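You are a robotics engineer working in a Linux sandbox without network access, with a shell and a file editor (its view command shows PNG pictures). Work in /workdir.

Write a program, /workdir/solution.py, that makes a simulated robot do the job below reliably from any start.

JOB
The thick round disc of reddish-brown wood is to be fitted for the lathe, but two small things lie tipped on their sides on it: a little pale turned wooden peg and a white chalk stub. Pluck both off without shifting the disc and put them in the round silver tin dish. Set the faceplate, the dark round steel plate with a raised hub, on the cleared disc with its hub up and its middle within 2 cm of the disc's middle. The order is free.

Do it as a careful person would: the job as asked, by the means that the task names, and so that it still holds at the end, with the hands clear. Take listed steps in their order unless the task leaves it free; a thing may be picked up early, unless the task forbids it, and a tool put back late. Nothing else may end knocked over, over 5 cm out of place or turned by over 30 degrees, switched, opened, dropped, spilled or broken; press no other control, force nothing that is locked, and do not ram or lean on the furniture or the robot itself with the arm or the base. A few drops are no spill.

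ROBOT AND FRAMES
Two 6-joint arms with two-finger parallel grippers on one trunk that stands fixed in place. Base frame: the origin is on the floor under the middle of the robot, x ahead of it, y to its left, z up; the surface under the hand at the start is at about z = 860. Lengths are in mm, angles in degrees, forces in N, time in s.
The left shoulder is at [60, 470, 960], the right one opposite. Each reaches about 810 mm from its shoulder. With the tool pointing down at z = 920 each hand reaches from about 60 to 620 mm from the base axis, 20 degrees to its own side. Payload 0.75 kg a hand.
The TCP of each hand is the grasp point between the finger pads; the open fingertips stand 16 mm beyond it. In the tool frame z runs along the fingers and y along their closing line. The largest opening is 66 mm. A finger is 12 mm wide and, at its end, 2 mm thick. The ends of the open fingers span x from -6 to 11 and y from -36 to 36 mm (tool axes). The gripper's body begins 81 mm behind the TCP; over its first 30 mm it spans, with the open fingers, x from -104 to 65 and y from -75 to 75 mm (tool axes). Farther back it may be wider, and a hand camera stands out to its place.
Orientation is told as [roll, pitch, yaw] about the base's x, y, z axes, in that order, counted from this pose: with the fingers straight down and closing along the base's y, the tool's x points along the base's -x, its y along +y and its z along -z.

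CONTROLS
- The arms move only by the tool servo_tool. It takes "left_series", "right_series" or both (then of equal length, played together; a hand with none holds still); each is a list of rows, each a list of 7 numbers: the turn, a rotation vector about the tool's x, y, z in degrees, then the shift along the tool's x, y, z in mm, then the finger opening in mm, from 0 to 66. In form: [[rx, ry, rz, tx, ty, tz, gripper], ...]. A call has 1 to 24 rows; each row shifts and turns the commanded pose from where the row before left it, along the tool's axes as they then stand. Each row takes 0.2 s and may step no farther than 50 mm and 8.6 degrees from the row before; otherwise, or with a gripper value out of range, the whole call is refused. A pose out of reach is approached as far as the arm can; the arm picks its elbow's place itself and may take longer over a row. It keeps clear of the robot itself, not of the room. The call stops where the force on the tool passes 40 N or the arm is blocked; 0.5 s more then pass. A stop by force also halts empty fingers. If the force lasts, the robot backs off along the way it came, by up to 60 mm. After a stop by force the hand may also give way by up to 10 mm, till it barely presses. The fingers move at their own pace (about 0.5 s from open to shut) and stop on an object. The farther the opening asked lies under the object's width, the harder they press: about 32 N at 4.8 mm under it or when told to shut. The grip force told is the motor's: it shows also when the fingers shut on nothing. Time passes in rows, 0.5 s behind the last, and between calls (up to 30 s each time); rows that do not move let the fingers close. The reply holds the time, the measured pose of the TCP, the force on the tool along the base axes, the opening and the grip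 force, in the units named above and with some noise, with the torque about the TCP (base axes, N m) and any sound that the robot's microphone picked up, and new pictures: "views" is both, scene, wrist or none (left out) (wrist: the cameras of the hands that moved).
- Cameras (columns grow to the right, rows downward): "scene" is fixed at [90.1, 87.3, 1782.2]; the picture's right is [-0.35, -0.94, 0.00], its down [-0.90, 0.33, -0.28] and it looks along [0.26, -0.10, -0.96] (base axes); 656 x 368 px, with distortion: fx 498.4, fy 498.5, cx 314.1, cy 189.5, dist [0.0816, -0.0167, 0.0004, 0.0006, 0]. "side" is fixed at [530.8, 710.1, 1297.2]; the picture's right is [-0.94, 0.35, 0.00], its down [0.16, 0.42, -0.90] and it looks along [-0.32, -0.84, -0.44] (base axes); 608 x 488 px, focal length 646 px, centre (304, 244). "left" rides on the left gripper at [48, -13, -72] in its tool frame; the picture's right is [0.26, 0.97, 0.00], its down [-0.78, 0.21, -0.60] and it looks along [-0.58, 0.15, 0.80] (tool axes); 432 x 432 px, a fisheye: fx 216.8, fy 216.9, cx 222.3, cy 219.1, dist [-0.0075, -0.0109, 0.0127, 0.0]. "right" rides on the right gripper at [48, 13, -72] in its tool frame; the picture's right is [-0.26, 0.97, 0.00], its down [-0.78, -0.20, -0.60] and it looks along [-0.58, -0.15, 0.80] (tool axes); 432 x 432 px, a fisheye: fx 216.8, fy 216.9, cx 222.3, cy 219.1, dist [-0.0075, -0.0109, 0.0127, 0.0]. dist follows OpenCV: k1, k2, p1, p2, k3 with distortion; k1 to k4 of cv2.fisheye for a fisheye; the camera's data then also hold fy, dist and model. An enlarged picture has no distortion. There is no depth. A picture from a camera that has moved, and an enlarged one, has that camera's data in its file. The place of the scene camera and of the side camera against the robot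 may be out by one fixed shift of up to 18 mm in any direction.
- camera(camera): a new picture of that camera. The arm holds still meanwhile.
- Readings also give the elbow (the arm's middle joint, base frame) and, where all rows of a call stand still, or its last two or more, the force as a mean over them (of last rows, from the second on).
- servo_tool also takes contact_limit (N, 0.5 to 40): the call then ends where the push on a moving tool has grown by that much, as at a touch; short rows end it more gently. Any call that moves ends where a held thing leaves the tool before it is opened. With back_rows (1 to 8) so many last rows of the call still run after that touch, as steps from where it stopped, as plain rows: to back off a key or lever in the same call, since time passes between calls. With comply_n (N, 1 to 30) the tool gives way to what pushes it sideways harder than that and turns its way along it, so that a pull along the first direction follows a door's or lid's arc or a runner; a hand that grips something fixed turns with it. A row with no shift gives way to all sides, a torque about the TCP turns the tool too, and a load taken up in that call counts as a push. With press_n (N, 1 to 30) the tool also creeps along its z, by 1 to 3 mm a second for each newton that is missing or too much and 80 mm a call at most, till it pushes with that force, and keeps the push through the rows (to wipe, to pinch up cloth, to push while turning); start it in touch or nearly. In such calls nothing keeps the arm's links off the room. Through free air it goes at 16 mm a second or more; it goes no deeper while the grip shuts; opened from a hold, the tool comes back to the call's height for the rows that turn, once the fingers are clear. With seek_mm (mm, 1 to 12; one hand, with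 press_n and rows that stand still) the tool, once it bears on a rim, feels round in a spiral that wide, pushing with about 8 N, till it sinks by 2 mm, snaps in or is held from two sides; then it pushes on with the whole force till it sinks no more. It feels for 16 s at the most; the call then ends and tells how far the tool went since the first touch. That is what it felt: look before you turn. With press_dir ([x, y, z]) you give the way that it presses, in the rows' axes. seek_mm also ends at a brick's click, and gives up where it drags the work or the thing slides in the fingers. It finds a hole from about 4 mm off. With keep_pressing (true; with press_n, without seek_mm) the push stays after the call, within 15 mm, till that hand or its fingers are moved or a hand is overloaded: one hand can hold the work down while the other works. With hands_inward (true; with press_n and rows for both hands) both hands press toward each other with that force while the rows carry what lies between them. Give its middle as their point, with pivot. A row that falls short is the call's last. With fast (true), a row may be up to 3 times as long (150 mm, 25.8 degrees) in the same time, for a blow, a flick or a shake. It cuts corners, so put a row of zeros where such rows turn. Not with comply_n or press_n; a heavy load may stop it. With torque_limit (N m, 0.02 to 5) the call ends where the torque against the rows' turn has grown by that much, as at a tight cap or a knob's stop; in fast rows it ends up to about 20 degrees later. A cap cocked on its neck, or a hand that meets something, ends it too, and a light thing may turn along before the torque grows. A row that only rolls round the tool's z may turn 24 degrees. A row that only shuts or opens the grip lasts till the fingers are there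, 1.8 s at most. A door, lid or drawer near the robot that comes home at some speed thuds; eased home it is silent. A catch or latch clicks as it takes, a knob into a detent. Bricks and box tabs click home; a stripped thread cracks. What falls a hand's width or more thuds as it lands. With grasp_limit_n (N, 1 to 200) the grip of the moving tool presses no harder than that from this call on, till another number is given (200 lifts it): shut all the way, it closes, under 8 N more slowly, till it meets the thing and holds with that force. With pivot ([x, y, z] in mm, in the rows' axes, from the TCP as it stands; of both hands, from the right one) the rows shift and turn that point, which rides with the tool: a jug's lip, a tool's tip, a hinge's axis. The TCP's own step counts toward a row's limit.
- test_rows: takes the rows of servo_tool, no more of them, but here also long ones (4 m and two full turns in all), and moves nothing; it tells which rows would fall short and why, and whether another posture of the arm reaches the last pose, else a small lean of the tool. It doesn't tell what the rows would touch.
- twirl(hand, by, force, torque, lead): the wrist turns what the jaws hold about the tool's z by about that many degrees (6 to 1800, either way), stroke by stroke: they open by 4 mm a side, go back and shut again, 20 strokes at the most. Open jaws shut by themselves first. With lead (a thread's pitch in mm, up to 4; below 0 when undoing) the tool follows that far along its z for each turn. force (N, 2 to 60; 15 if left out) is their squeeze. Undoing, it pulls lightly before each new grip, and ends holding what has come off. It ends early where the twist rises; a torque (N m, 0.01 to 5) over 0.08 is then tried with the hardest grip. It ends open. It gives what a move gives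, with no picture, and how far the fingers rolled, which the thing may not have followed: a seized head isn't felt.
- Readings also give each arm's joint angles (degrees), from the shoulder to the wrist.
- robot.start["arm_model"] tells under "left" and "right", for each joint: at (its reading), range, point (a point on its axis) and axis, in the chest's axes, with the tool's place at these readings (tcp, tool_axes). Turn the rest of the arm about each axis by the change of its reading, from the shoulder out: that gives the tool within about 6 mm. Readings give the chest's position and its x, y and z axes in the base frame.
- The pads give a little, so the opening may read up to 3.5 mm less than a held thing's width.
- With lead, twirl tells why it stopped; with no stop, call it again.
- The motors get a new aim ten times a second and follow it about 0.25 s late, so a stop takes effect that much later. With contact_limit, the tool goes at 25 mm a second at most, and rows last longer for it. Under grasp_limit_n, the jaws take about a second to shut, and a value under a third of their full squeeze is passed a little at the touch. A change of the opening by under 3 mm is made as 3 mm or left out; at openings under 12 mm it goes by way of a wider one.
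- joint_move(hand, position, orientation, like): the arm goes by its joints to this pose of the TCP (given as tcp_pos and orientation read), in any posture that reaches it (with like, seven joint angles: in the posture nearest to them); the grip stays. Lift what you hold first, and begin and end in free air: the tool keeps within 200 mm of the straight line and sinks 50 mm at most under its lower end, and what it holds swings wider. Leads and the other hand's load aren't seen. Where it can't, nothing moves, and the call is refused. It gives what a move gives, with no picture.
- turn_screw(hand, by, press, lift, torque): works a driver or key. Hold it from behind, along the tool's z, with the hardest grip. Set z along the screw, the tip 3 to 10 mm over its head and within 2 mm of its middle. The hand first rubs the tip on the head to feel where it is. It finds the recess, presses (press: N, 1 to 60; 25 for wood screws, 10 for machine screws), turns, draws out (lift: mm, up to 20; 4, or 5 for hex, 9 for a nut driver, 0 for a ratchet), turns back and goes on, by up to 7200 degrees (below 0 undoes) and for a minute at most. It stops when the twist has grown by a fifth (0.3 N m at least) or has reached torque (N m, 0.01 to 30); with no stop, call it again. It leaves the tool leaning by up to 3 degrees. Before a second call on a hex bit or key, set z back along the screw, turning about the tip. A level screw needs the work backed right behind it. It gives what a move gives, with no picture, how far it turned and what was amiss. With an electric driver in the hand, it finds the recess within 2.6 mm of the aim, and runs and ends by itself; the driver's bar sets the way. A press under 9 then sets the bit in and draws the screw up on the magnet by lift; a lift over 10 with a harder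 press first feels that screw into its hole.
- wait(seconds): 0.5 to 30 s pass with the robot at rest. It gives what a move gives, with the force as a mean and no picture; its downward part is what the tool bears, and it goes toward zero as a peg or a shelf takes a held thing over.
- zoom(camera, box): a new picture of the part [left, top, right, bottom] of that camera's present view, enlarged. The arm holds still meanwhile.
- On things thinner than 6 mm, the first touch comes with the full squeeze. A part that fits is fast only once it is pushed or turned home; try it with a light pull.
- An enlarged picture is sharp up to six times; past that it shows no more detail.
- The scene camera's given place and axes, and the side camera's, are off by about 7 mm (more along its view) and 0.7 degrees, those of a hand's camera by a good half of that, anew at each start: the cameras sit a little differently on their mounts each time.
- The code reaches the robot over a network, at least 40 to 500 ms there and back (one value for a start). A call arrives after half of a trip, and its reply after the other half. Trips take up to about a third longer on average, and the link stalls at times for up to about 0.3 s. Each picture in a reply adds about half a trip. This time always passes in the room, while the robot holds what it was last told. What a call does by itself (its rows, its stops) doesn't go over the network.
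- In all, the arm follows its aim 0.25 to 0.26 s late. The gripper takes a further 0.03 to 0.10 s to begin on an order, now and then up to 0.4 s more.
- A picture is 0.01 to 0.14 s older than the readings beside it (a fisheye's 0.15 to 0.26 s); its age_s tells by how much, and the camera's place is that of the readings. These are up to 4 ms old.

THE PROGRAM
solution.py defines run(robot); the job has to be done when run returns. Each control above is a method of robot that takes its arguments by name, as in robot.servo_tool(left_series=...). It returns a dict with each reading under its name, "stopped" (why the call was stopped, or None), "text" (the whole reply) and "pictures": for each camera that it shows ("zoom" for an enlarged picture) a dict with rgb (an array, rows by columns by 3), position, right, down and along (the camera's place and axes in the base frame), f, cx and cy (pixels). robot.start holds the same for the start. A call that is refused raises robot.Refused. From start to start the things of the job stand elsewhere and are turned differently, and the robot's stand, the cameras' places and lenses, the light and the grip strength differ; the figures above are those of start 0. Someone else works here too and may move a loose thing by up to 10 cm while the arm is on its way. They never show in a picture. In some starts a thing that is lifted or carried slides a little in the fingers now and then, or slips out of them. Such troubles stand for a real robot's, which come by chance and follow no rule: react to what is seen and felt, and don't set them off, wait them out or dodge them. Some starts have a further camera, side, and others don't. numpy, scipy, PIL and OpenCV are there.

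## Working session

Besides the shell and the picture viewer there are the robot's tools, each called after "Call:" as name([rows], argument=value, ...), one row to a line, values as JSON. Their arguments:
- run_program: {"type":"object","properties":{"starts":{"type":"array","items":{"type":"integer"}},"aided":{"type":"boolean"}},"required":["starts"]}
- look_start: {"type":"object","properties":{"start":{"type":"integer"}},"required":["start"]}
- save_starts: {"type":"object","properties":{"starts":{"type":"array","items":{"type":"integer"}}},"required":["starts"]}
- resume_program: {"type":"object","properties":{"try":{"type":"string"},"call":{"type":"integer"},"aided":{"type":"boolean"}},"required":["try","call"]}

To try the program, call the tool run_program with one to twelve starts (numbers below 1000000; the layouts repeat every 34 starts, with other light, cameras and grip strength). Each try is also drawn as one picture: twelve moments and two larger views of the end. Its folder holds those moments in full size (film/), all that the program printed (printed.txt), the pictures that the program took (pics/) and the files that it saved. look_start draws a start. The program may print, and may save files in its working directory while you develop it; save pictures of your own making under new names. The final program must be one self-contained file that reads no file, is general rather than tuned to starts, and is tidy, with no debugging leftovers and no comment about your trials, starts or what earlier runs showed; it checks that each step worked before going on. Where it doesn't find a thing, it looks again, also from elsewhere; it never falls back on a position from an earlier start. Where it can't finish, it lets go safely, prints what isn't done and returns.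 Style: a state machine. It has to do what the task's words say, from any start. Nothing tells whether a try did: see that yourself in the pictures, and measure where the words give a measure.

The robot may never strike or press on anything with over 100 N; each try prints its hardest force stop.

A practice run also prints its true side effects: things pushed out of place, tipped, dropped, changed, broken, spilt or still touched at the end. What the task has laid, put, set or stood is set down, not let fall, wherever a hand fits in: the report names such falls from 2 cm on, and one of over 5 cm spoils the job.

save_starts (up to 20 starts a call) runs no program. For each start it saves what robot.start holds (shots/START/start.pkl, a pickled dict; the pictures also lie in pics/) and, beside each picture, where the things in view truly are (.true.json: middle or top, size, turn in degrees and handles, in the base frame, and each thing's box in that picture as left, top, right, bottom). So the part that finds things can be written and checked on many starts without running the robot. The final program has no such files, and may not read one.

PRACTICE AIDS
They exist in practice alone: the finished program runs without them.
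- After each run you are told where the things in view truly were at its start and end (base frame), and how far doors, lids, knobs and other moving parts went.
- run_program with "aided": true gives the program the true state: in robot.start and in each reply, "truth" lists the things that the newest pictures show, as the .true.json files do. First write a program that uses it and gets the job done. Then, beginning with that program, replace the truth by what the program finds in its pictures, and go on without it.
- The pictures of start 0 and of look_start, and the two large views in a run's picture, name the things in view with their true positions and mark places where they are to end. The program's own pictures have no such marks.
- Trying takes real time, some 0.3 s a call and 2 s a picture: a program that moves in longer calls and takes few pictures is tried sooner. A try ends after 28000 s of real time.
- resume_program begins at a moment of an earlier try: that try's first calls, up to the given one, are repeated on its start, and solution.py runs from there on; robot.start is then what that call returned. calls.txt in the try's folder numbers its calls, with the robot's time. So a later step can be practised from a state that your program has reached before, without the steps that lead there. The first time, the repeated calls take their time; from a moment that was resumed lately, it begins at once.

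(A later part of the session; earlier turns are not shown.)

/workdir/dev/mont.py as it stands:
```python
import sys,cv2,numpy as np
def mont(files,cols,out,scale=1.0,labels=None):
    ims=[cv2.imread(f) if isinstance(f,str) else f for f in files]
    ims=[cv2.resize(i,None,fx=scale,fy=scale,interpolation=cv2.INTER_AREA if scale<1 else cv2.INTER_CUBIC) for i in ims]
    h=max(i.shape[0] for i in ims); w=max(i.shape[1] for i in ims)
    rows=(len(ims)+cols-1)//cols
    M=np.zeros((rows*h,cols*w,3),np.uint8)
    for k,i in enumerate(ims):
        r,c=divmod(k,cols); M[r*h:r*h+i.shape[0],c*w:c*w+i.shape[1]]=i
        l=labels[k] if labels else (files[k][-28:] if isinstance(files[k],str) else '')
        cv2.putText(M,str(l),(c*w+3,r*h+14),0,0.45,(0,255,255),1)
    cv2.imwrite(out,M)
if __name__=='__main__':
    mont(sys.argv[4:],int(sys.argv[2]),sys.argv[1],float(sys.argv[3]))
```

View /workdir/dev/m.png

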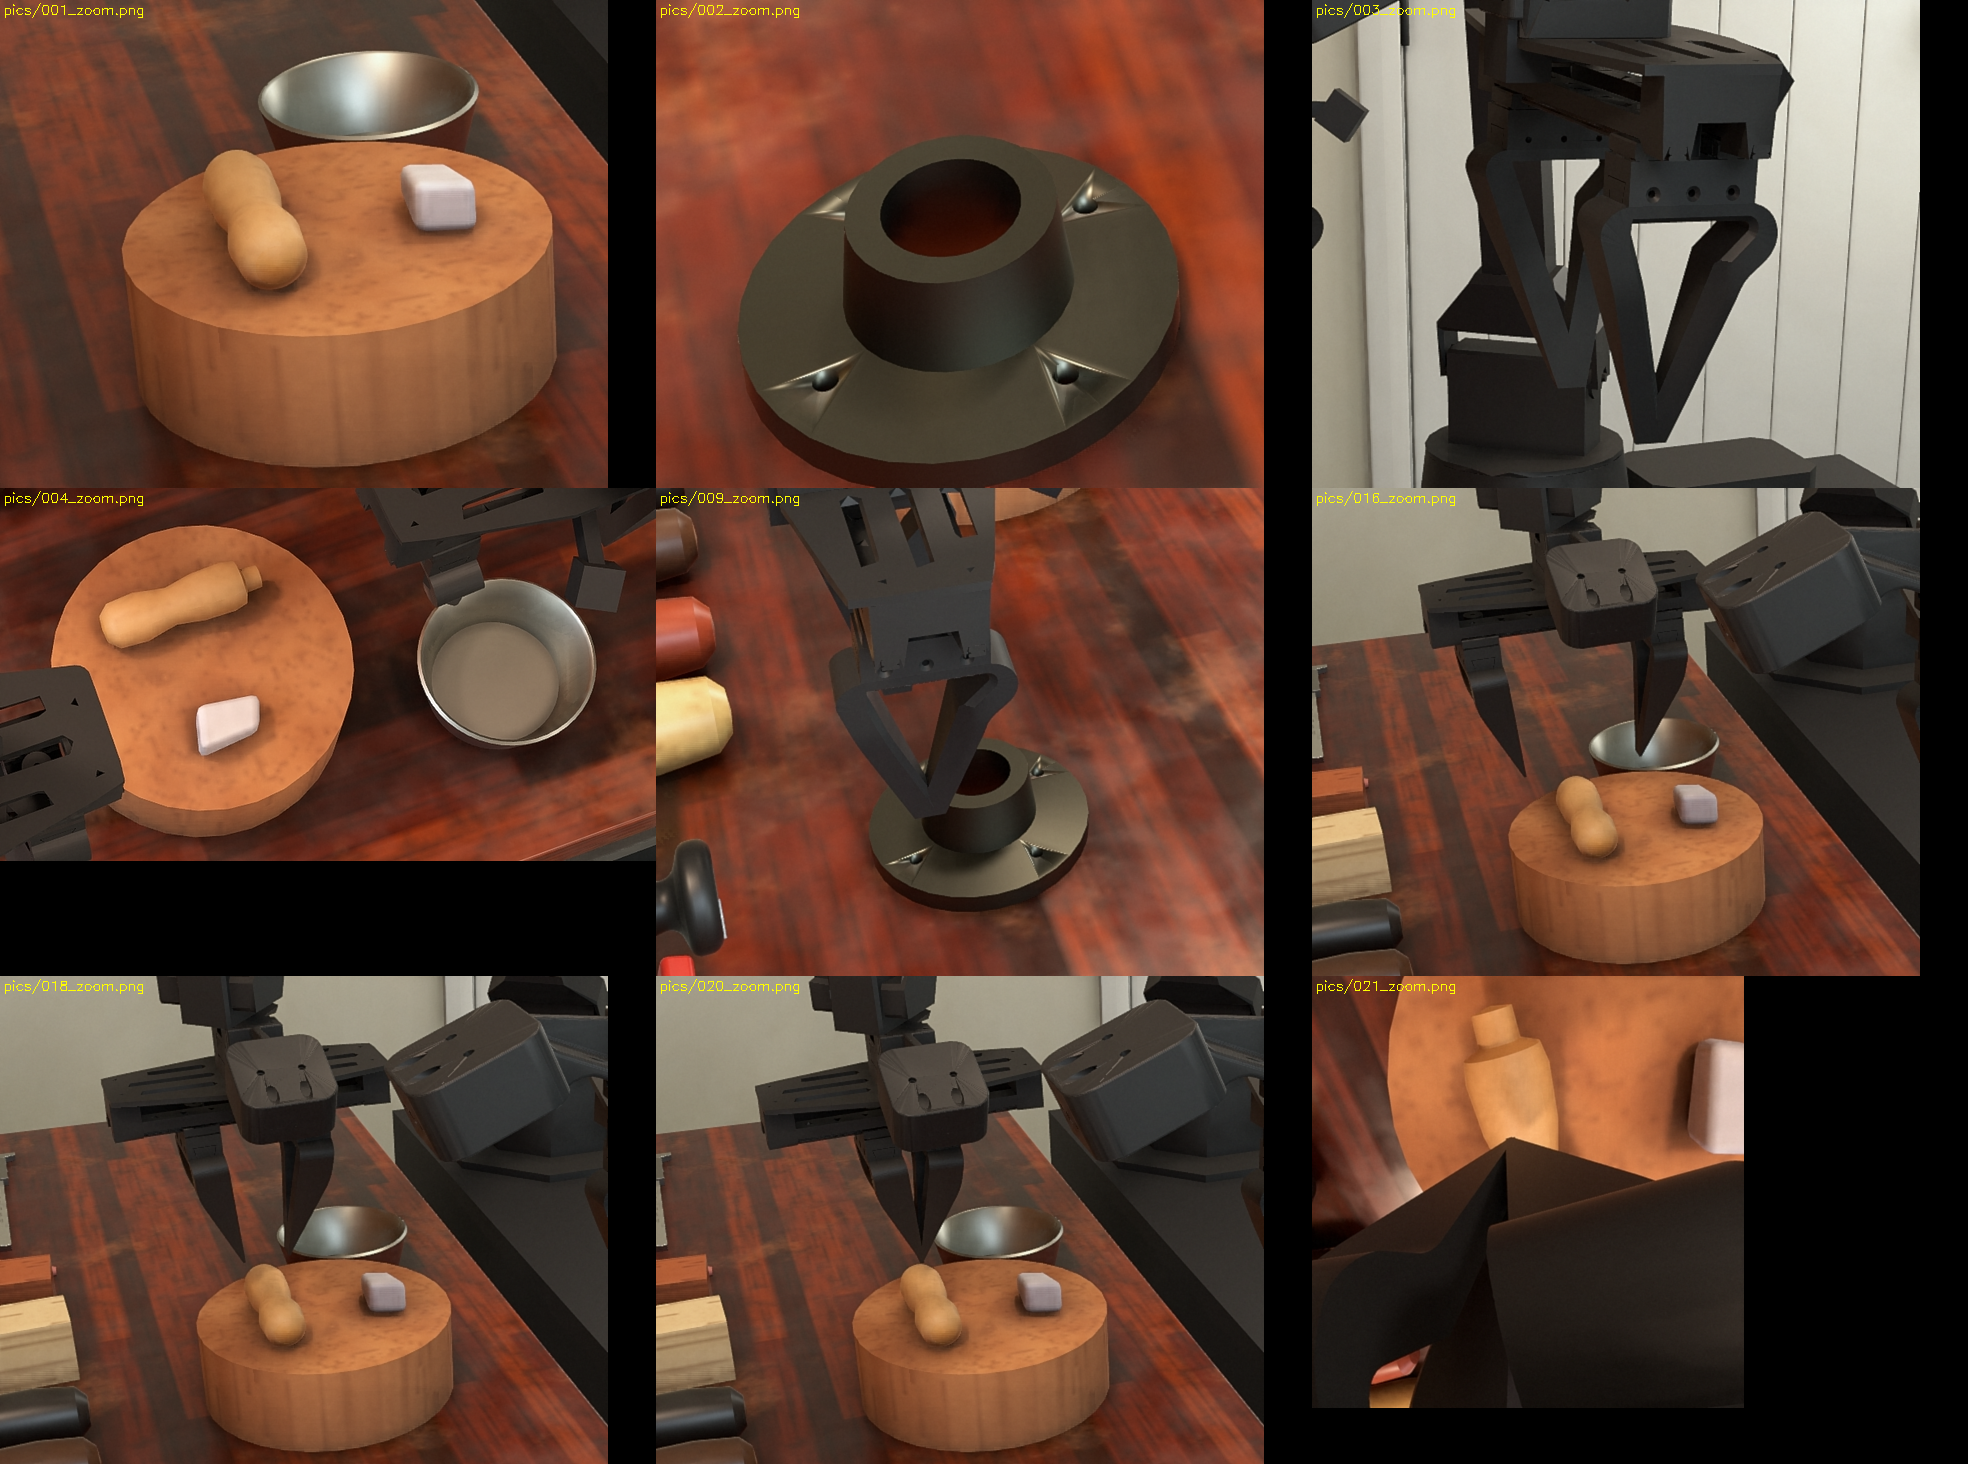

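View /workdir/dev/m.png

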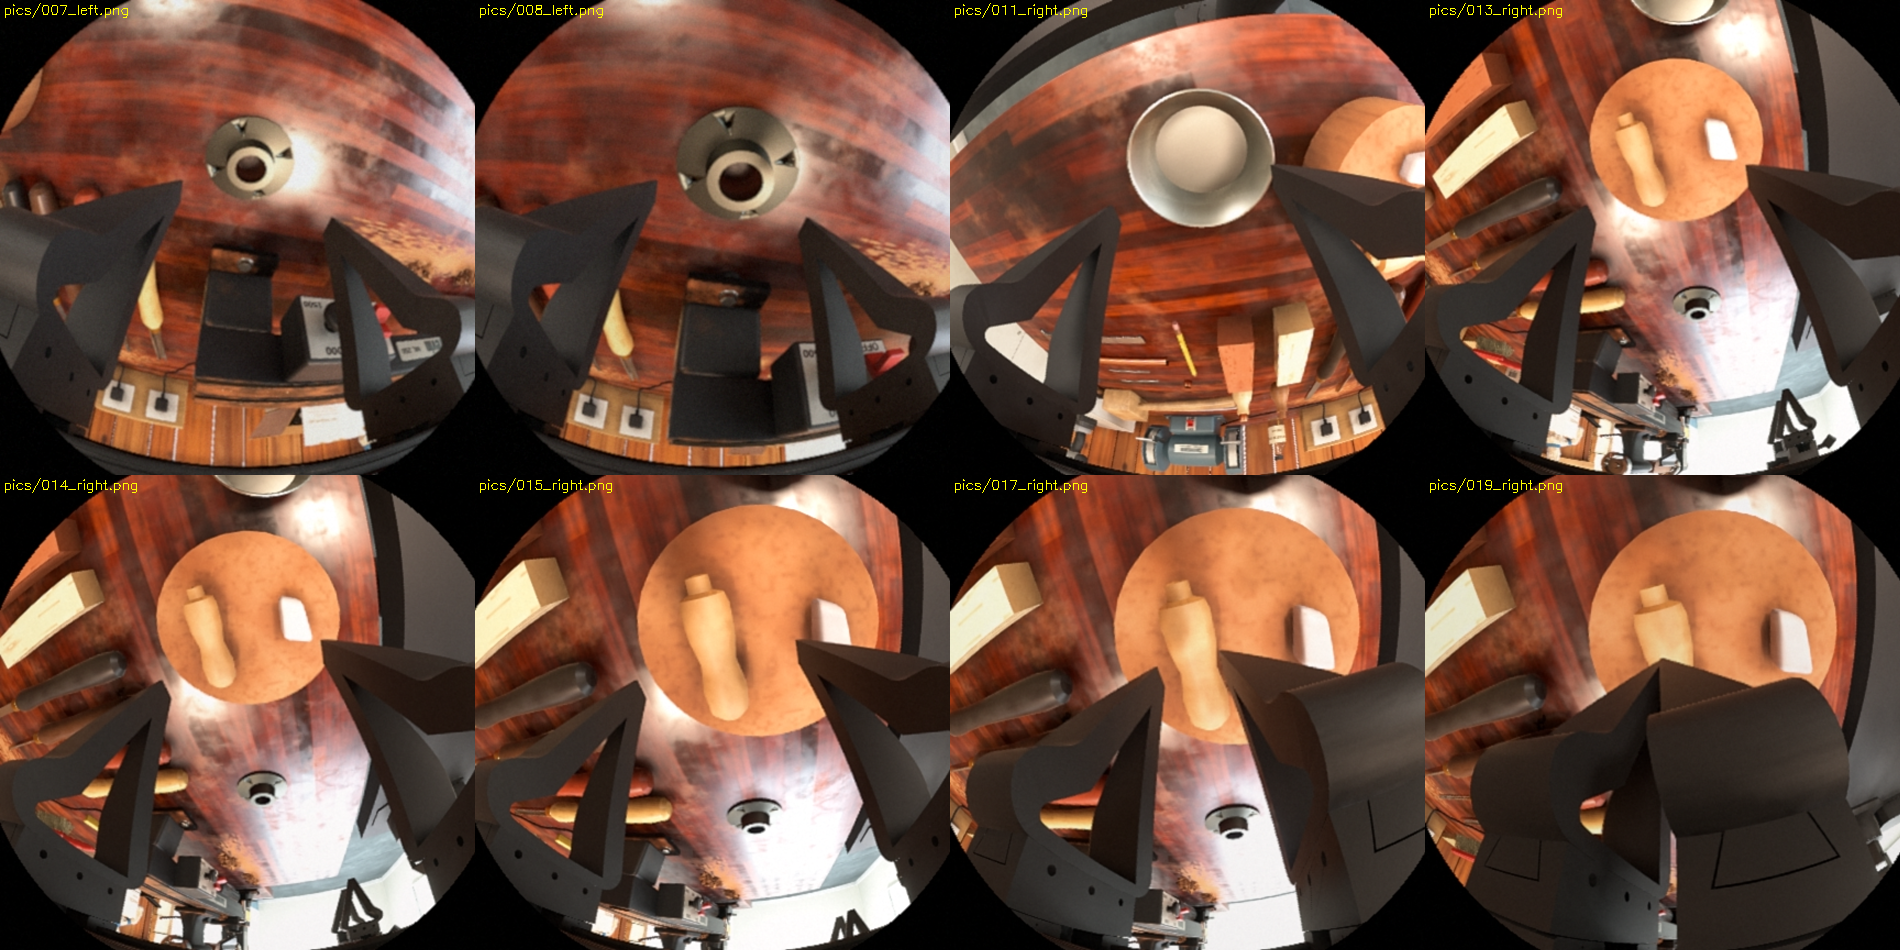

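```bash
cd /workdir
cat > dev/geo.py <<'E'
import numpy as np, cv2, pickle, json, glob
from scipy.spatial.transform import Rotation as Rot
np.set_printoptions(suppress=True,precision=2,linewidth=200)
R0=np.diag([-1.,1,-1])
def rot(o): return Rot.from_euler('xyz',o,degrees=True).as_matrix()@R0
class Cam:
    def __init__(s,p):
        s.p=np.array(p['position'],float)
        M=np.array([p['right'],p['down'],p['along']],float).T
        u,_,vt=np.linalg.svd(M); s.R=u@vt
        s.f=np.array([p['f'],p.get('fy',p['f'])]); s.c=np.array([p['cx'],p['cy']])
        s.model=p.get('model'); s.k=np.array(p.get('dist',[0]*5),float); s.rgb=p.get('rgb')
    def proj(s,P):
        q=(np.asarray(P,float)-s.p)@s.R
        return s.projc(q)
    def projc(s,q):
        if s.model=='fisheye':
            r=np.hypot(q[...,0],q[...,1])+1e-9; t=np.arctan2(r,q[...,2]); t2=t*t; k=s.k
            d=t*(1+t2*(k[0]+t2*(k[1]+t2*(k[2]+t2*k[3]))))
            xy=q[...,:2]*(d/r)[...,None]
        else:
            xy=q[...,:2]/np.maximum(q[...,2:],1e-6)
            if s.model=='radial':
                x,y=xy[...,0],xy[...,1]; r2=x*x+y*y; k=s.k
                a=1+r2*(k[0]+r2*(k[1]+r2*k[4]))
                xy=np.stack([x*a+2*k[2]*x*y+k[3]*(r2+2*x*x),y*a+k[2]*(r2+2*y*y)+2*k[3]*x*y],-1)
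        return xy*s.f+s.c
    def rayc(s,uv):
        xy=(np.asarray(uv,float)-s.c)/s.f
        if s.model=='fisheye':
            d=np.hypot(xy[...,0],xy[...,1])+1e-12; t=d.copy(); k=s.k
            for _ in range(10):
                t2=t*t; t=d/(1+t2*(k[0]+t2*(k[1]+t2*(k[2]+t2*k[3]))))
            return np.concatenate([xy*(np.sin(t)/d)[...,None],np.cos(t)[...,None]],-1)
        q=np.concatenate([xy,np.ones_like(xy[...,:1])],-1)
        if s.model=='radial':
            for _ in range(10): q[...,:2]+=xy-(s.projc(q)-s.c)/s.f
        return q/np.linalg.norm(q,axis=-1,keepdims=True)
    def hit(s,uv,z):
        d=s.rayc(uv)@s.R.T
        return s.p+d*((z-s.p[2])/d[...,2])[...,None]
    def top(s,z,x0,x1,y0,y1,res):
        X,Y=np.meshgrid(np.arange(x1,x0,-res),np.arange(y1,y0,-res),indexing='ij')
        uv=s.proj(np.stack([X,Y,np.full_like(X,z,dtype=float)],-1)).astype(np.float32)
        return cv2.remap(s.rgb,uv[...,0],uv[...,1],cv2.INTER_LINEAR)
def load(s):
    st=pickle.load(open(f'/workdir/shots/{s}/start.pkl','rb')); T={}
    for f in glob.glob(f'/workdir/shots/{s}/pics/*.true.json'):
        for t in json.load(open(f))['things']: T[t['name']]=t
    return st,T
def loadpic(f):
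    p=json.load(open(f.replace('.png','.json'))); p['rgb']=cv2.imread(f)[...,::-1].copy(); return p
E
cd dev; python3 - <<'E'
from geo import *
from mont import mont
ims=[]
for s in range(40):
    st,T=load(s)
    print(s,[(n[:6],T[n]['centre']) for n in ['speed dial','maple blank','roughing gouge'] if n in T],end=' | ' if s%2==0 else '\n')
    if s in (0,1,6,8,15,37): ims.append(Cam(st['pictures']['scene']).top(865,-100,900,-700,700,1.5)[...,::-1])
mont(ims,2,'m.png')
E
```

```text
0 [('speed ', [532.0, 344.0, 967.0]), ('maple ', [600.0, -130.0, 880.0])] | 1 [('maple ', [650.0, -80.0, 880.0])]
2 [('maple ', [600.0, -130.0, 880.0])] | 3 [('speed ', [532.0, 494.0, 967.0]), ('maple ', [600.0, 20.0, 880.0])]
4 [('speed ', [582.0, 394.0, 967.0]), ('maple ', [650.0, -80.0, 880.0])] | 5 [('maple ', [600.0, -80.0, 880.0])]
6 [('speed ', [582.0, 344.0, 967.0]), ('maple ', [650.0, -130.0, 880.0])] | 7 [('speed ', [532.0, 444.0, 967.0]), ('maple ', [600.0, -30.0, 880.0]), ('roughi', [711.0, 255.0, 877.0])]
8 [('speed ', [532.0, 394.0, 967.0]), ('maple ', [600.0, -80.0, 880.0])] | 9 [('speed ', [532.0, 394.0, 967.0]), ('maple ', [600.0, -80.0, 880.0])]
10 [('speed ', [532.0, 444.0, 967.0]), ('maple ', [600.0, -30.0, 880.0])] | 11 [('maple ', [600.0, -80.0, 880.0])]
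12 [('speed ', [532.0, 394.0, 967.0]), ('maple ', [600.0, -80.0, 880.0])] | 13 [('speed ', [532.0, 444.0, 967.0]), ('maple ', [600.0, -30.0, 880.0])]
14 [('speed ', [532.0, 444.0, 967.0]), ('maple ', [600.0, -30.0, 880.0])] | 15 [('speed ', [532.0, 394.0, 967.0]), ('maple ', [600.0, -80.0, 880.0])]
16 [('speed ', [532.0, 394.0, 967.0]), ('maple ', [600.0, -80.0, 880.0])] | 17 [('speed ', [532.0, 344.0, 967.0]), ('maple ', [600.0, -130.0, 880.0])]
18 [('speed ', [532.0, 394.0, 967.0]), ('maple ', [600.0, -80.0, 880.0])] | 19 [('speed ', [532.0, 394.0, 967.0]), ('maple ', [600.0, -80.0, 880.0])]
20 [('speed ', [532.0, 394.0, 967.0]), ('maple ', [600.0, -80.0, 880.0])] | 21 [('maple ', [650.0, -30.0, 880.0])]
22 [('speed ', [532.0, 394.0, 967.0]), ('maple ', [600.0, -80.0, 880.0])] | 23 [('speed ', [532.0, 394.0, 967.0]), ('maple ', [600.0, -80.0, 880.0])]
24 [('speed ', [532.0, 394.0, 967.0]), ('maple ', [600.0, -80.0, 880.0])] | 25 [('speed ', [582.0, 444.0, 967.0]), ('maple ', [650.0, -30.0, 880.0])]
26 [('speed ', [532.0, 444.0, 967.0]), ('maple ', [600.0, -30.0, 880.0])] | 27 [('maple ', [600.0, -30.0, 880.0])]
28 [('speed ', [582.0, 444.0, 967.0]), ('maple ', [650.0, -30.0, 880.0])] | 29 [('speed ', [532.0, 344.0, 967.0]), ('maple ', [600.0, -130.0, 880.0])]
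30 [('speed ', [532.0, 444.0, 967.0]), ('maple ', [600.0, -30.0, 880.0])] | 31 [('speed ', [532.0, 394.0, 967.0]), ('maple ', [600.0, -80.0, 880.0])]
32 [('speed ', [532.0, 344.0, 967.0]), ('maple ', [600.0, -130.0, 880.0])] | 33 [('speed ', [532.0, 444.0, 967.0]), ('maple ', [600.0, -30.0, 880.0])]
34 [('speed ', [532.0, 344.0, 967.0]), ('maple ', [600.0, -130.0, 880.0])] | 35 [('speed ', [582.0, 394.0, 967.0])]
36 [('speed ', [532.0, 344.0, 967.0]), ('maple ', [600.0, -130.0, 880.0])] | 37 [('speed ', [532.0, 494.0, 967.0]), ('maple ', [600.0, 20.0, 880.0])]
38 [('maple ', [650.0, -80.0, 880.0])] | 39 [('speed ', [532.0, 394.0, 967.0]), ('maple ', [600.0, -80.0, 880.0])]
```

View /workdir/dev/m.png

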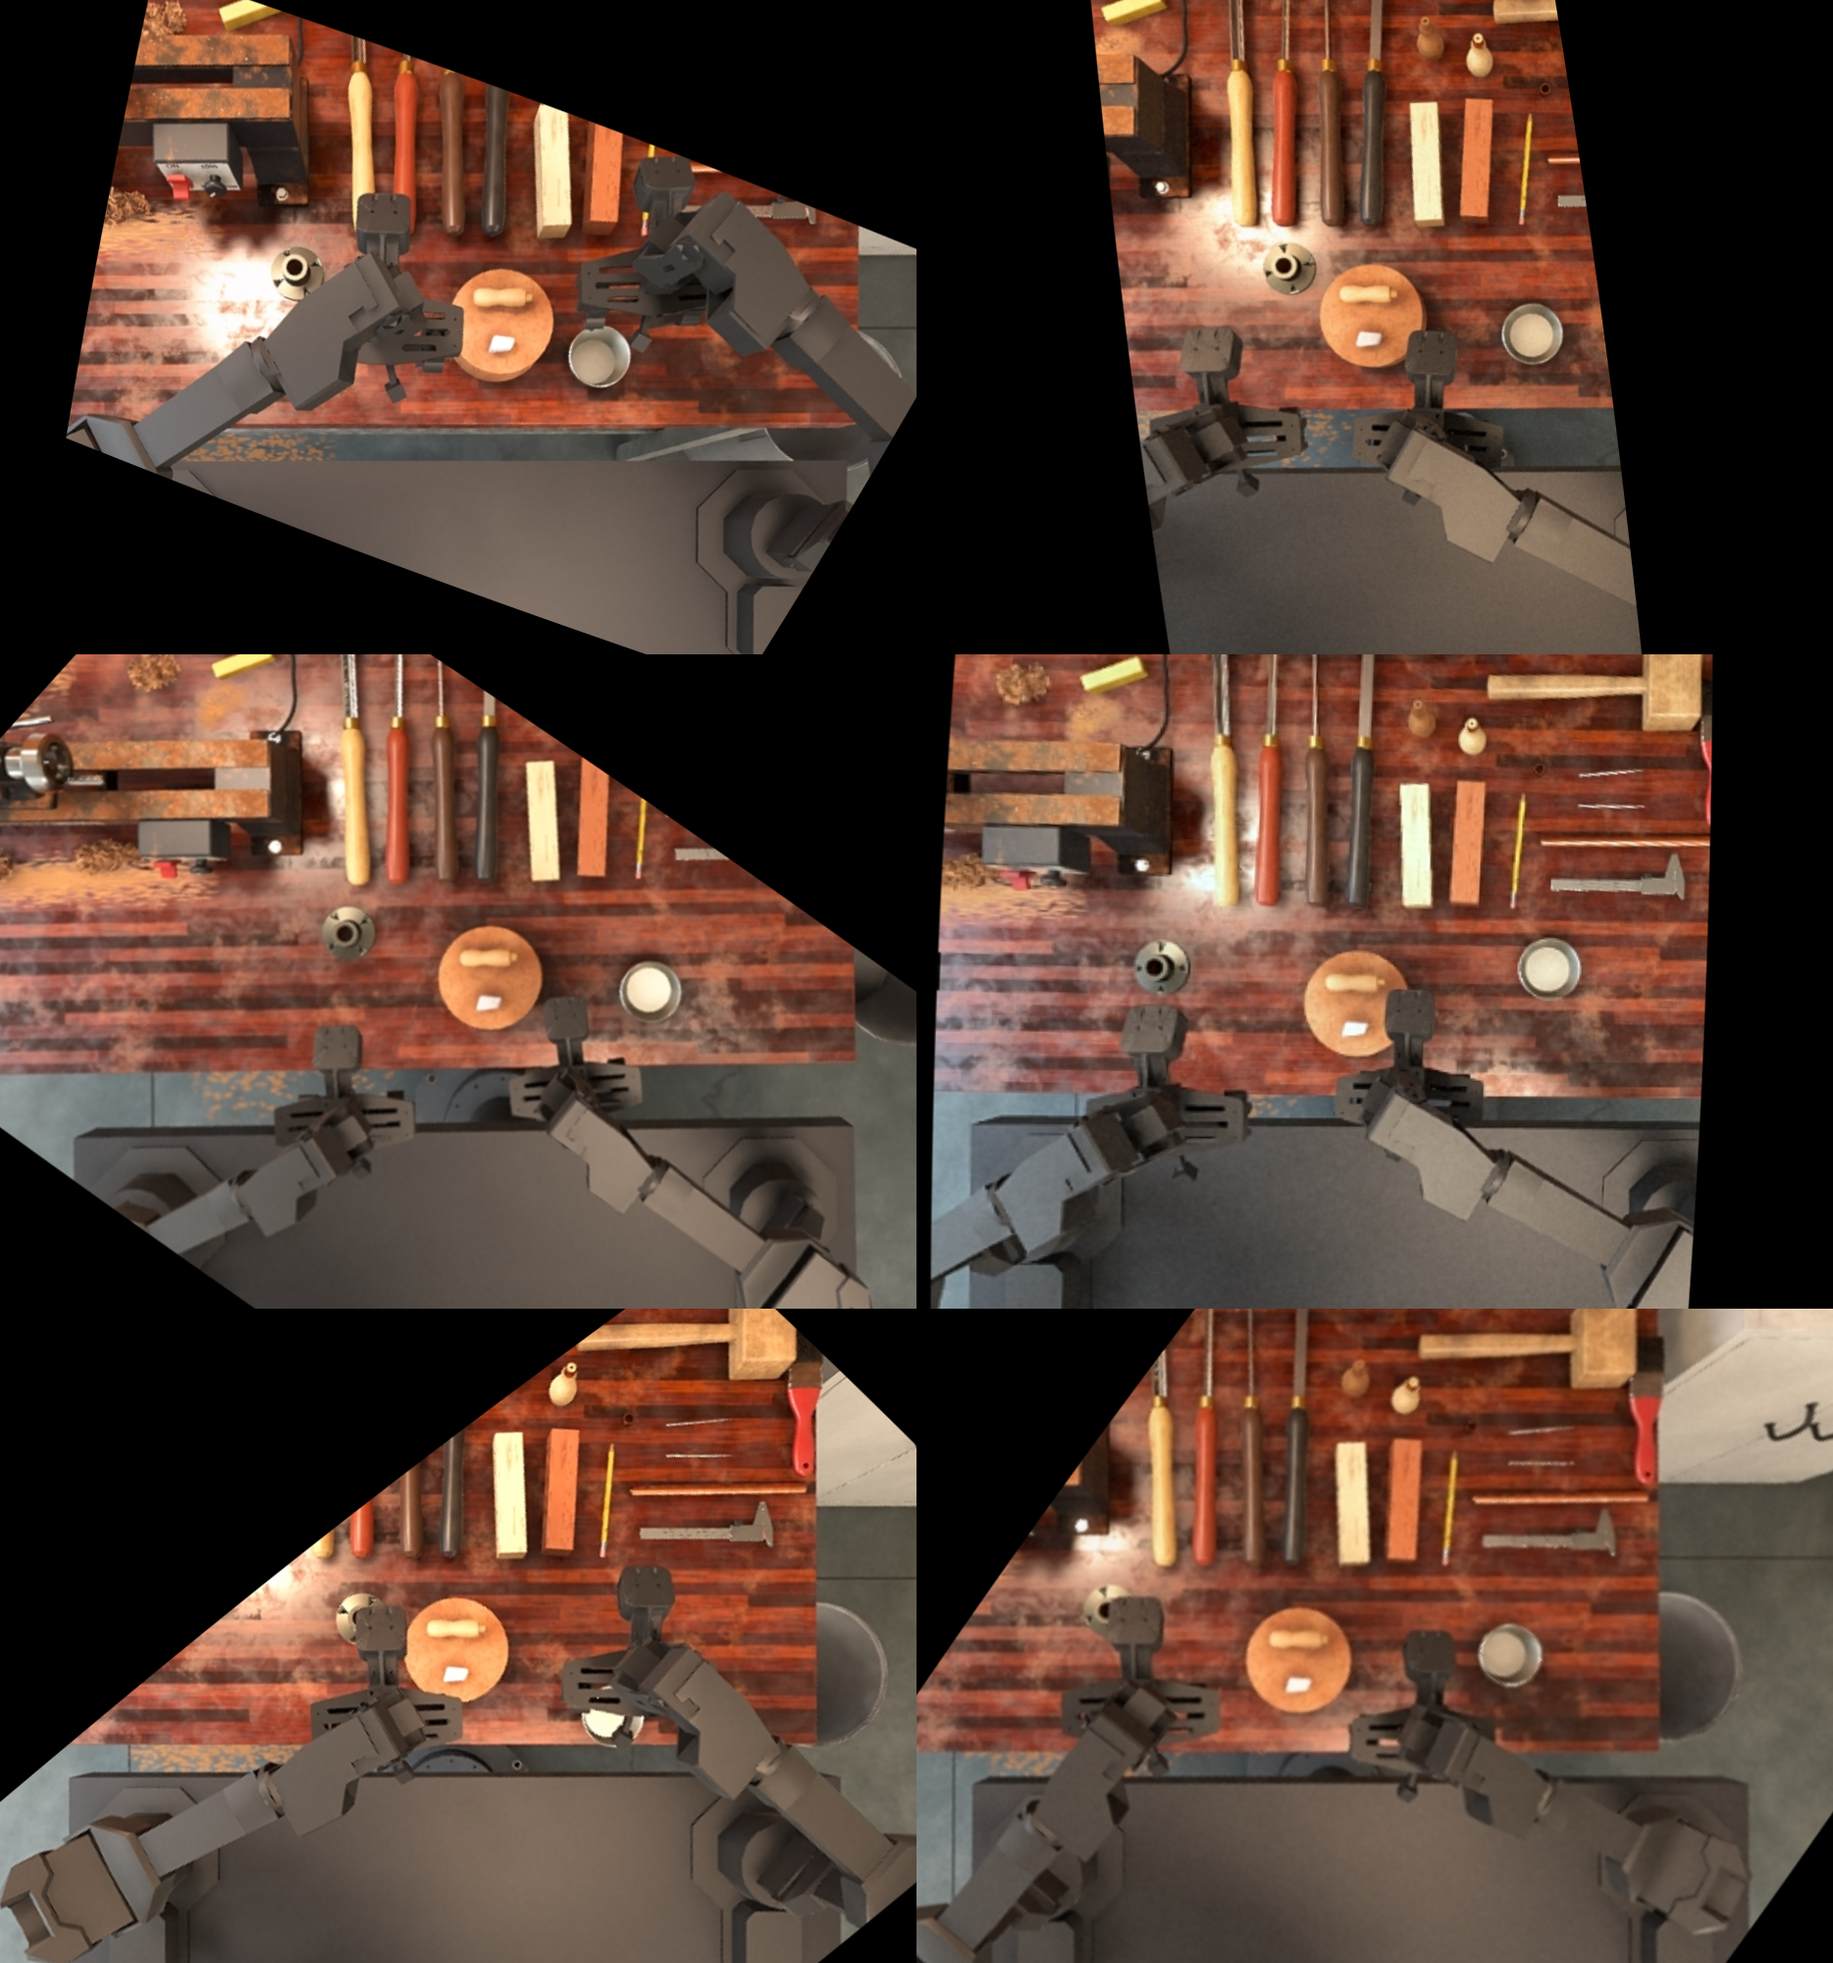

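```bash
cd /workdir; cat > solution.py <<'E'
import numpy as np, pickle
from scipy.spatial.transform import Rotation as Rot
R0=np.diag([-1.,1,-1])
def rot(o): return Rot.from_euler('xyz',o,degrees=True).as_matrix()@R0
def rows_to(p0,Ra,p1,Rb,g,step=30,turn=8):
    rv=Rot.from_matrix(Ra.T@Rb).as_rotvec()
    n=int(max(1,np.ceil(np.linalg.norm(p1-p0)/step),np.ceil(np.degrees(np.linalg.norm(rv))/turn)))
    rows=[];R=Ra
    for i in range(n):
        t=R.T@(p1-p0)/n
        rows.append([*np.degrees(rv/n),*t,g]); R=R@Rot.from_rotvec(rv/n).as_matrix()
    return [[float(x) for x in r] for r in rows]
def run(robot):
    r=robot.start
    def show(tag,h):
        print(f'{tag:22s}',r['clock'],r[h+'_tcp_pos'],r[h+'_orientation'],r[h+'_wrist_force'],r['stopped'] or '')
    def go(h,p,o,g=66,views='none'):
        nonlocal r
        rows=rows_to(np.array(r[h+'_tcp_pos']),rot(r[h+'_orientation']),np.array(p,float),rot(o),g)
        r=robot.servo_tool(**{h+'_series':rows},views=views); show(f'go {p}',h)
    def step(h,d,n=1):
        nonlocal r
        t=rot(r[h+'_orientation']).T@np.array(d,float)/n
        r=robot.servo_tool(**{h+'_series':[[0,0,0,*map(float,t),66]]*n},views='none'); show(f'step {d}',h)
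    def wait(h,s=0.5):
        nonlocal r
        r=robot.wait(seconds=s); show('wait',h)
    go('left',[280,480,1080],[0,0,0])
    h='right'
    go(h,[370,-50,1020],[0,0,90])
    for i in range(4): wait(h)
    wait(h,3)
    for i in range(2): step(h,[0,0,0])
    for i in range(4): step(h,[0,0,3])
    wait(h)
    for i in range(6): step(h,[0,0,-3])
    wait(h)
    for i in range(3): step(h,[3,0,0])
    for i in range(4): step(h,[-3,0,0])
    go(h,[370,-50,1000],[28,0,90])
    for i in range(3): wait(h)
    go(h,[370,-50,1000],[28,0,90])
    go(h,[370,-50,1000],[28,0,90])
    step(h,[0,0,-20],4)
    wait(h); wait(h)
    step(h,[0,0,20],4)
    wait(h); wait(h)
E
```

```text
(no output)
```

Call:
run_program(starts=[0], aided=true)

```text
start 0: the program ran to its end; ended at 43 s after 40 calls; force stops 0; side effects: none; picture: runs/005_start0/film.png
truly, at the start (base frame, mm): small turned peg middle [400.0, -51.0, 922.0], turned -90.0 degrees; tin dish middle [324.0, -197.0, 878.0], turned 4.0 degrees; chalk stub middle [335.0, -50.0, 920.0], turned -90.0 degrees; lathe faceplate middle [458.0, 252.0, 874.0], turned 26.0 degrees; cherry bowl blank middle [370.0, -50.0, 885.0], turned -90.0 degrees; maple blank middle [600.0, -130.0, 880.0], turned 2.0 degrees; cherry blank middle [605.0, -205.0, 880.0], turned -3.0 degrees; pencil middle [600.0, -280.0, 864.0], turned -5.0 degrees; speed dial middle [532.0, 344.0, 967.0], turned to 0.0 degrees (shut 0.0, open 270.0); lathe switch middle [537.0, 392.0, 965.0], turned to -16.0 degrees (shut -16.0, open 16.0); sliding caliper middle [564.0, -430.0, 863.0], turned 90.0 degrees
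truly, at the end (base frame, mm): small turned peg middle [400.0, -51.0, 922.0], turned -90.0 degrees; tin dish middle [324.0, -197.0, 878.0], turned 4.0 degrees; chalk stub middle [335.0, -50.0, 920.0], turned -90.0 degrees; lathe faceplate middle [458.0, 252.0, 874.0], turned 26.0 degrees; cherry bowl blank middle [370.0, -50.0, 885.0], turned -90.0 degrees; maple blank middle [600.0, -130.0, 880.0], turned 2.0 degrees; lathe switch middle [537.0, 392.0, 965.0], turned to -16.0 degrees (shut -16.0, open 16.0); cherry blank middle [605.0, -205.0, 880.0], turned -3.0 degrees; speed dial middle [532.0, 344.0, 967.0], turned to 0.0 degrees (shut 0.0, open 270.0); pencil middle [600.0, -280.0, 864.0], turned -5.0 degrees; tool rest base lever middle [554.0, 689.0, 1000.0], turned to -0.0 degrees (shut 0.0, open 60.0); clump of shavings before the tailstock middle [558.0, 528.0, 869.0], turned -90.0 degrees; tool rest post lever middle [587.0, 676.0, 1060.0], turned to 0.0 degrees (shut 0.0, open 70.0); parting tool middle [711.0, 19.0, 877.0], turned 1.0 degrees; spindle gouge middle [711.0, 87.0, 877.0], turned -1.0 degrees; tailstock screw handwheel middle [649.0, 460.0, 1129.0], turned to -0.0 degrees (shut 0.0, open 360.0)
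truly, parts that move: speed dial turns from 0 (shut) to 270 (open) degrees: 0 at the start, 0 to 0 on the way, 0 at the end; lathe switch turns from -16 (shut) to 16 (open) degrees: -16 at the start, -16 to -16 on the way, -16 at the end; tailstock screw handwheel turns from 0 (shut) to 360 (open) degrees: -0 at the start, -0 to -0 on the way, -0 at the end; tailstock slides from 0 (shut) to 200 (open) mm: 0 at the start, 0 to 0 on the way, 0 at the end; tool rest base slides from 0 (shut) to 30 (open) mm: 0 at the start, 0 to 0 on the way, 0 at the end; tool rest base lever turns from 0 (shut) to 60 (open) degrees: -0 at the start, -0 to -0 on the way, -0 at the end; tool rest post lever turns from 0 (shut) to 70 (open) degrees: 0 at the start, 0 to 0 on the way, 0 at the end
 -11.3] 
step [0, 0, 3]         18.5 [369.0, -50.5, 1036.2] [-0.2, -0.3, 89.9] [-16.8, -22.3, -11.1] 
wait                   19.5 [369.1, -50.4, 1036.4] [-0.2, -0.3, 89.9] [-16.5, -21.4, -10.4] 
step [0, 0, -3]        20.3 [369.2, -50.3, 1032.0] [0.0, -0.1, 89.9] [5.3, 7.3, 7.2] 
step [0, 0, -3]        21.0 [369.6, -49.6, 1030.7] [-0.1, -0.2, 89.9] [4.5, 6.9, 6.6] 
step [0, 0, -3]        21.8 [370.0, -49.4, 1023.5] [0.2, 0.1, 89.9] [7.2, 9.8, 8.0] 
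step [0, 0, -3]        22.6 [369.6, -49.6, 1014.4] [0.6, 0.7, 89.9] [12.1, 16.0, 8.3] 
step [0, 0, -3]        23.3 [370.1, -49.3, 1011.3] [0.5, 0.6, 89.9] [10.9, 15.6, 7.6] 
step [0, 0, -3]        24.1 [370.3, -49.1, 1008.0] [0.6, 0.7, 89.9] [12.2, 14.9, 7.2] 
wait                   25.1 [370.4, -48.9, 1007.0] [0.6, 0.7, 89.9] [10.8, 15.1, 6.9] 
step [3, 0, 0]         25.9 [371.2, -49.5, 1007.3] [0.6, 0.7, 90.0] [-1.8, -1.4, -3.8] 
step [3, 0, 0]         26.7 [374.1, -50.0, 1011.3] [0.2, 0.2, 90.0] [-11.8, -16.1, -8.6] 
step [3, 0, 0]         27.4 [376.8, -50.2, 1017.6] [-0.2, -0.3, 90.0] [-17.2, -20.8, -10.7] 
step [-3, 0, 0]        28.2 [376.7, -49.8, 1017.8] [-0.2, -0.3, 90.0] [-12.8, -18.9, -7.9] 
step [-3, 0, 0]        28.9 [374.4, -49.3, 1014.5] [0.1, 0.1, 90.0] [7.8, 9.9, 8.1] 
step [-3, 0, 0]        29.7 [372.2, -49.4, 1008.2] [0.6, 0.6, 90.0] [12.1, 15.8, 7.8] 
step [-3, 0, 0]        30.5 [369.4, -49.0, 1001.7] [1.0, 1.2, 90.0] [17.6, 22.1, 7.5] 
go [370, -50, 1000]    31.7 [365.8, -51.5, 1014.3] [16.8, -0.6, 90.4] [-10.4, -10.5, -2.9] 
wait                   32.7 [366.5, -51.0, 1016.2] [16.6, -1.0, 90.5] [-10.0, -9.0, -2.5] 
wait                   33.8 [366.6, -50.9, 1016.0] [16.6, -1.0, 90.4] [-9.2, -9.6, -1.9] 
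wait                   34.8 [366.6, -50.9, 1016.0] [16.6, -1.0, 90.3] [-8.0, -9.3, -1.0] 
go [370, -50, 1000]    35.6 [366.2, -50.2, 1016.8] [16.8, -1.4, 90.4] [-2.0, 0.2, 3.1] 
go [370, -50, 1000]    36.4 [365.9, -51.1, 1015.2] [17.5, -1.1, 90.1] [-4.1, -3.1, 0.9] 
step [0, 0, -20]       37.7 [366.3, -51.7, 971.8] [19.6, 0.8, 90.2] [24.2, 27.0, 4.7] 
wait                   38.8 [366.3, -51.9, 971.9] [19.6, 0.8, 90.2] [23.1, 25.5, 5.3] 
wait                   39.8 [366.4, -51.9, 972.1] [19.6, 0.8, 90.2] [21.0, 24.1, 4.3] 
step [0, 0, 20]        41.2 [366.7, -53.8, 1012.1] [17.8, -0.9, 90.2] [-13.7, -15.0, -5.6] 
wait                   42.2 [366.8, -53.8, 1012.2] [17.8, -0.9, 90.2] [-13.3, -13.9, -4.8] 
wait                   43.3 [366.9, -53.9, 1012.2] [17.8, -0.9, 90.2] [-11.8, -12.2, -3.9]
```

```bash
cd /workdir; cat $(ls -d runs/* | tail -1)/printed.txt | head -22
```

```text
go [280, 480, 1080]    3.2 [280.8, 480.8, 1078.9] [-0.7, 0.7, -0.2] [9.1, -0.2, 7.7] 
go [370, -50, 1020]    6.1 [369.7, -50.6, 1024.1] [-0.2, -0.3, 89.5] [-15.8, -21.5, -8.7] 
wait                   7.2 [369.9, -50.2, 1024.0] [-0.2, -0.3, 89.7] [-15.8, -21.3, -9.6] 
wait                   8.2 [369.8, -50.1, 1024.1] [-0.2, -0.3, 89.7] [-13.2, -19.4, -8.4] 
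wait                   9.3 [369.9, -50.0, 1023.9] [-0.2, -0.3, 89.7] [-12.4, -17.2, -7.6] 
wait                   10.3 [369.9, -49.9, 1023.9] [-0.2, -0.3, 89.7] [-11.2, -17.3, -7.4] 
wait                   13.9 [369.8, -49.7, 1023.8] [-0.2, -0.3, 89.7] [-9.5, -13.5, -5.7] 
step [0, 0, 0]         14.7 [369.8, -49.6, 1023.8] [-0.2, -0.3, 89.7] [-10.0, -12.7, -4.9] 
step [0, 0, 0]         15.4 [369.7, -49.6, 1023.7] [-0.2, -0.3, 89.7] [-9.2, -12.8, -3.8] 
step [0, 0, 3]         16.2 [369.7, -49.5, 1027.1] [-0.2, -0.3, 89.7] [-16.7, -22.4, -10.1] 
step [0, 0, 3]         16.9 [369.2, -50.2, 1030.7] [-0.2, -0.3, 89.9] [-17.1, -22.3, -11.3] 
step [0, 0, 3]         17.7 [369.5, -50.0, 1033.4] [-0.2, -0.3, 89.9] [-16.9, -22.2, -11.3] 
step [0, 0, 3]         18.5 [369.0, -50.5, 1036.2] [-0.2, -0.3, 89.9] [-16.8, -22.3, -11.1] 
wait                   19.5 [369.1, -50.4, 1036.4] [-0.2, -0.3, 89.9] [-16.5, -21.4, -10.4] 
step [0, 0, -3]        20.3 [369.2, -50.3, 1032.0] [0.0, -0.1, 89.9] [5.3, 7.3, 7.2] 
step [0, 0, -3]        21.0 [369.6, -49.6, 1030.7] [-0.1, -0.2, 89.9] [4.5, 6.9, 6.6] 
step [0, 0, -3]        21.8 [370.0, -49.4, 1023.5] [0.2, 0.1, 89.9] [7.2, 9.8, 8.0] 
step [0, 0, -3]        22.6 [369.6, -49.6, 1014.4] [0.6, 0.7, 89.9] [12.1, 16.0, 8.3] 
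step [0, 0, -3]        23.3 [370.1, -49.3, 1011.3] [0.5, 0.6, 89.9] [10.9, 15.6, 7.6] 
step [0, 0, -3]        24.1 [370.3, -49.1, 1008.0] [0.6, 0.7, 89.9] [12.2, 14.9, 7.2] 
wait                   25.1 [370.4, -48.9, 1007.0] [0.6, 0.7, 89.9] [10.8, 15.1, 6.9] 
step [3, 0, 0]         25.9 [371.2, -49.5, 1007.3] [0.6, 0.7, 90.0] [-1.8, -1.4, -3.8] 
```

```bash
cd /workdir; cat > dev/kin.py <<'E'
import numpy as np, pickle
from scipy.spatial.transform import Rotation as Rot
R0=np.diag([-1.,1,-1])
def rot(o): return Rot.from_euler('xyz',o,degrees=True).as_matrix()@R0
def rv(v): return Rot.from_rotvec(v).as_matrix()
def ori(yaw,lean,az):
    a=np.radians(az)
    return rv(np.radians(lean)*np.array([np.sin(a),-np.cos(a),0]))@rot([0,0,yaw])
class Kin:
    def __init__(s,st,h):
        m=st['arm_model'][h]; k=[0,1,3,4,5,6]; s.k=k
        c=np.array(st['chest position'])
        s.at=np.array(m['at'])[k]; s.pt=np.array(m['point'])[k]+c; s.ax=np.array(m['axis'])[k]; s.rng=np.array(m['range'])[k]
        s.tcp=np.array(m['tcp'])+c; s.R=np.array(m['tool_axes']).T
    def fk(s,q,jac=False):
        R=np.eye(3); t=np.zeros(3); A=[];P=[]
        for i in range(6):
            A.append(R@s.ax[i]); P.append(R@s.pt[i]+t)
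            Ri=rv(s.ax[i]*np.radians(q[i]-s.at[i])); t=t+R@(s.pt[i]-Ri@s.pt[i]); R=R@Ri
        p=R@s.tcp+t
        if jac:
            A=np.array(A); return p,R@s.R,np.vstack([np.cross(A,p-np.array(P)).T,A.T*200])*np.pi/180
        return p,R@s.R
    def ik(s,p,R,q):
        q=np.array(q,float)
        for _ in range(60):
            p0,Ra,J=s.fk(q,True); e=np.r_[p-p0,200*Rot.from_matrix(R@Ra.T).as_rotvec()]
            if np.linalg.norm(e)<.01: break
            d=np.linalg.solve(J.T@J+1e-2*np.eye(6),J.T@e); q+=d*min(1,15/np.abs(d).max())
        return q,np.linalg.norm(e)
def rows_to(p0,Ra,p1,Rb,g,step=30,turn=8):
    v=Rot.from_matrix(Ra.T@Rb).as_rotvec()
    n=int(max(1,np.ceil(np.linalg.norm(p1-p0)/step),np.ceil(np.degrees(np.linalg.norm(v))/turn)))
    rows=[];R=Ra
    for i in range(n):
        t=R.T@(p1-p0)/n
        rows.append([*np.degrees(v/n),*t,g]); R=R@rv(v/n)
    return [[float(x) for x in r] for r in rows]
class Arm:
    def __init__(s,robot,h):
        s.robot=robot;s.h=h;s.K=Kin(robot.start,h);s.r=robot.start
        s.p=np.array(s.r[h+'_tcp_pos']);s.R=rot(s.r[h+'_orientation']);s.qc=s.q();s.log=[]
    def q(s): return np.array(s.r[s.h+'_joint angles'])[s.K.k]
    def go(s,p,R=None,g=66,step=30,still=0,**kw):
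        R=s.R if R is None else R; p=np.array(p,float)
        rows=rows_to(s.p,s.R,p,R,g,step)+[[0,0,0,0,0,0,g]]*still
        while rows:
            s.r=s.robot.servo_tool(**{s.h+'_series':rows[:24]},**({'views':'none'}|kw)); rows=rows[24:]
        s.p,s.R=p,R; q0=s.qc; s.qc,e=s.K.ik(p,R,s.q())
        s.log.append(dict(p=p,R=R,qc=s.qc,q=s.q(),pm=np.array(s.r[s.h+'_tcp_pos']),Rm=rot(s.r[s.h+'_orientation']),F=s.r[s.h+'_wrist_force'],ikerr=e,t=s.r['clock'],g=g))
        return s.r
E
cat dev/kin.py > solution.py; cat >> solution.py <<'E'
def run(robot):
    L=Arm(robot,'left');A=Arm(robot,'right')
    L.go([280,480,1080],rot([0,0,0]))
    P=np.array([380,-40,1000.]); A.go(P,ori(90,28,90))
    for d in [(0,0,-1),(0,0,1),(.6,.8,0),(-.6,-.8,0),(.8,-.6,0),(-.8,.6,0)]:
        for m in (1,2,3,4,10):
            A.go(A.p+m*np.array(d))
    rng=np.random.default_rng(1)
    for i in range(14):
        A.go(P+rng.normal(size=3)*[8,8,8],rv(rng.normal(size=3)*.02)@ori(90,28,90))
    pickle.dump(A.log,open('log.pkl','wb'))
E
```

```text
(no output)
```

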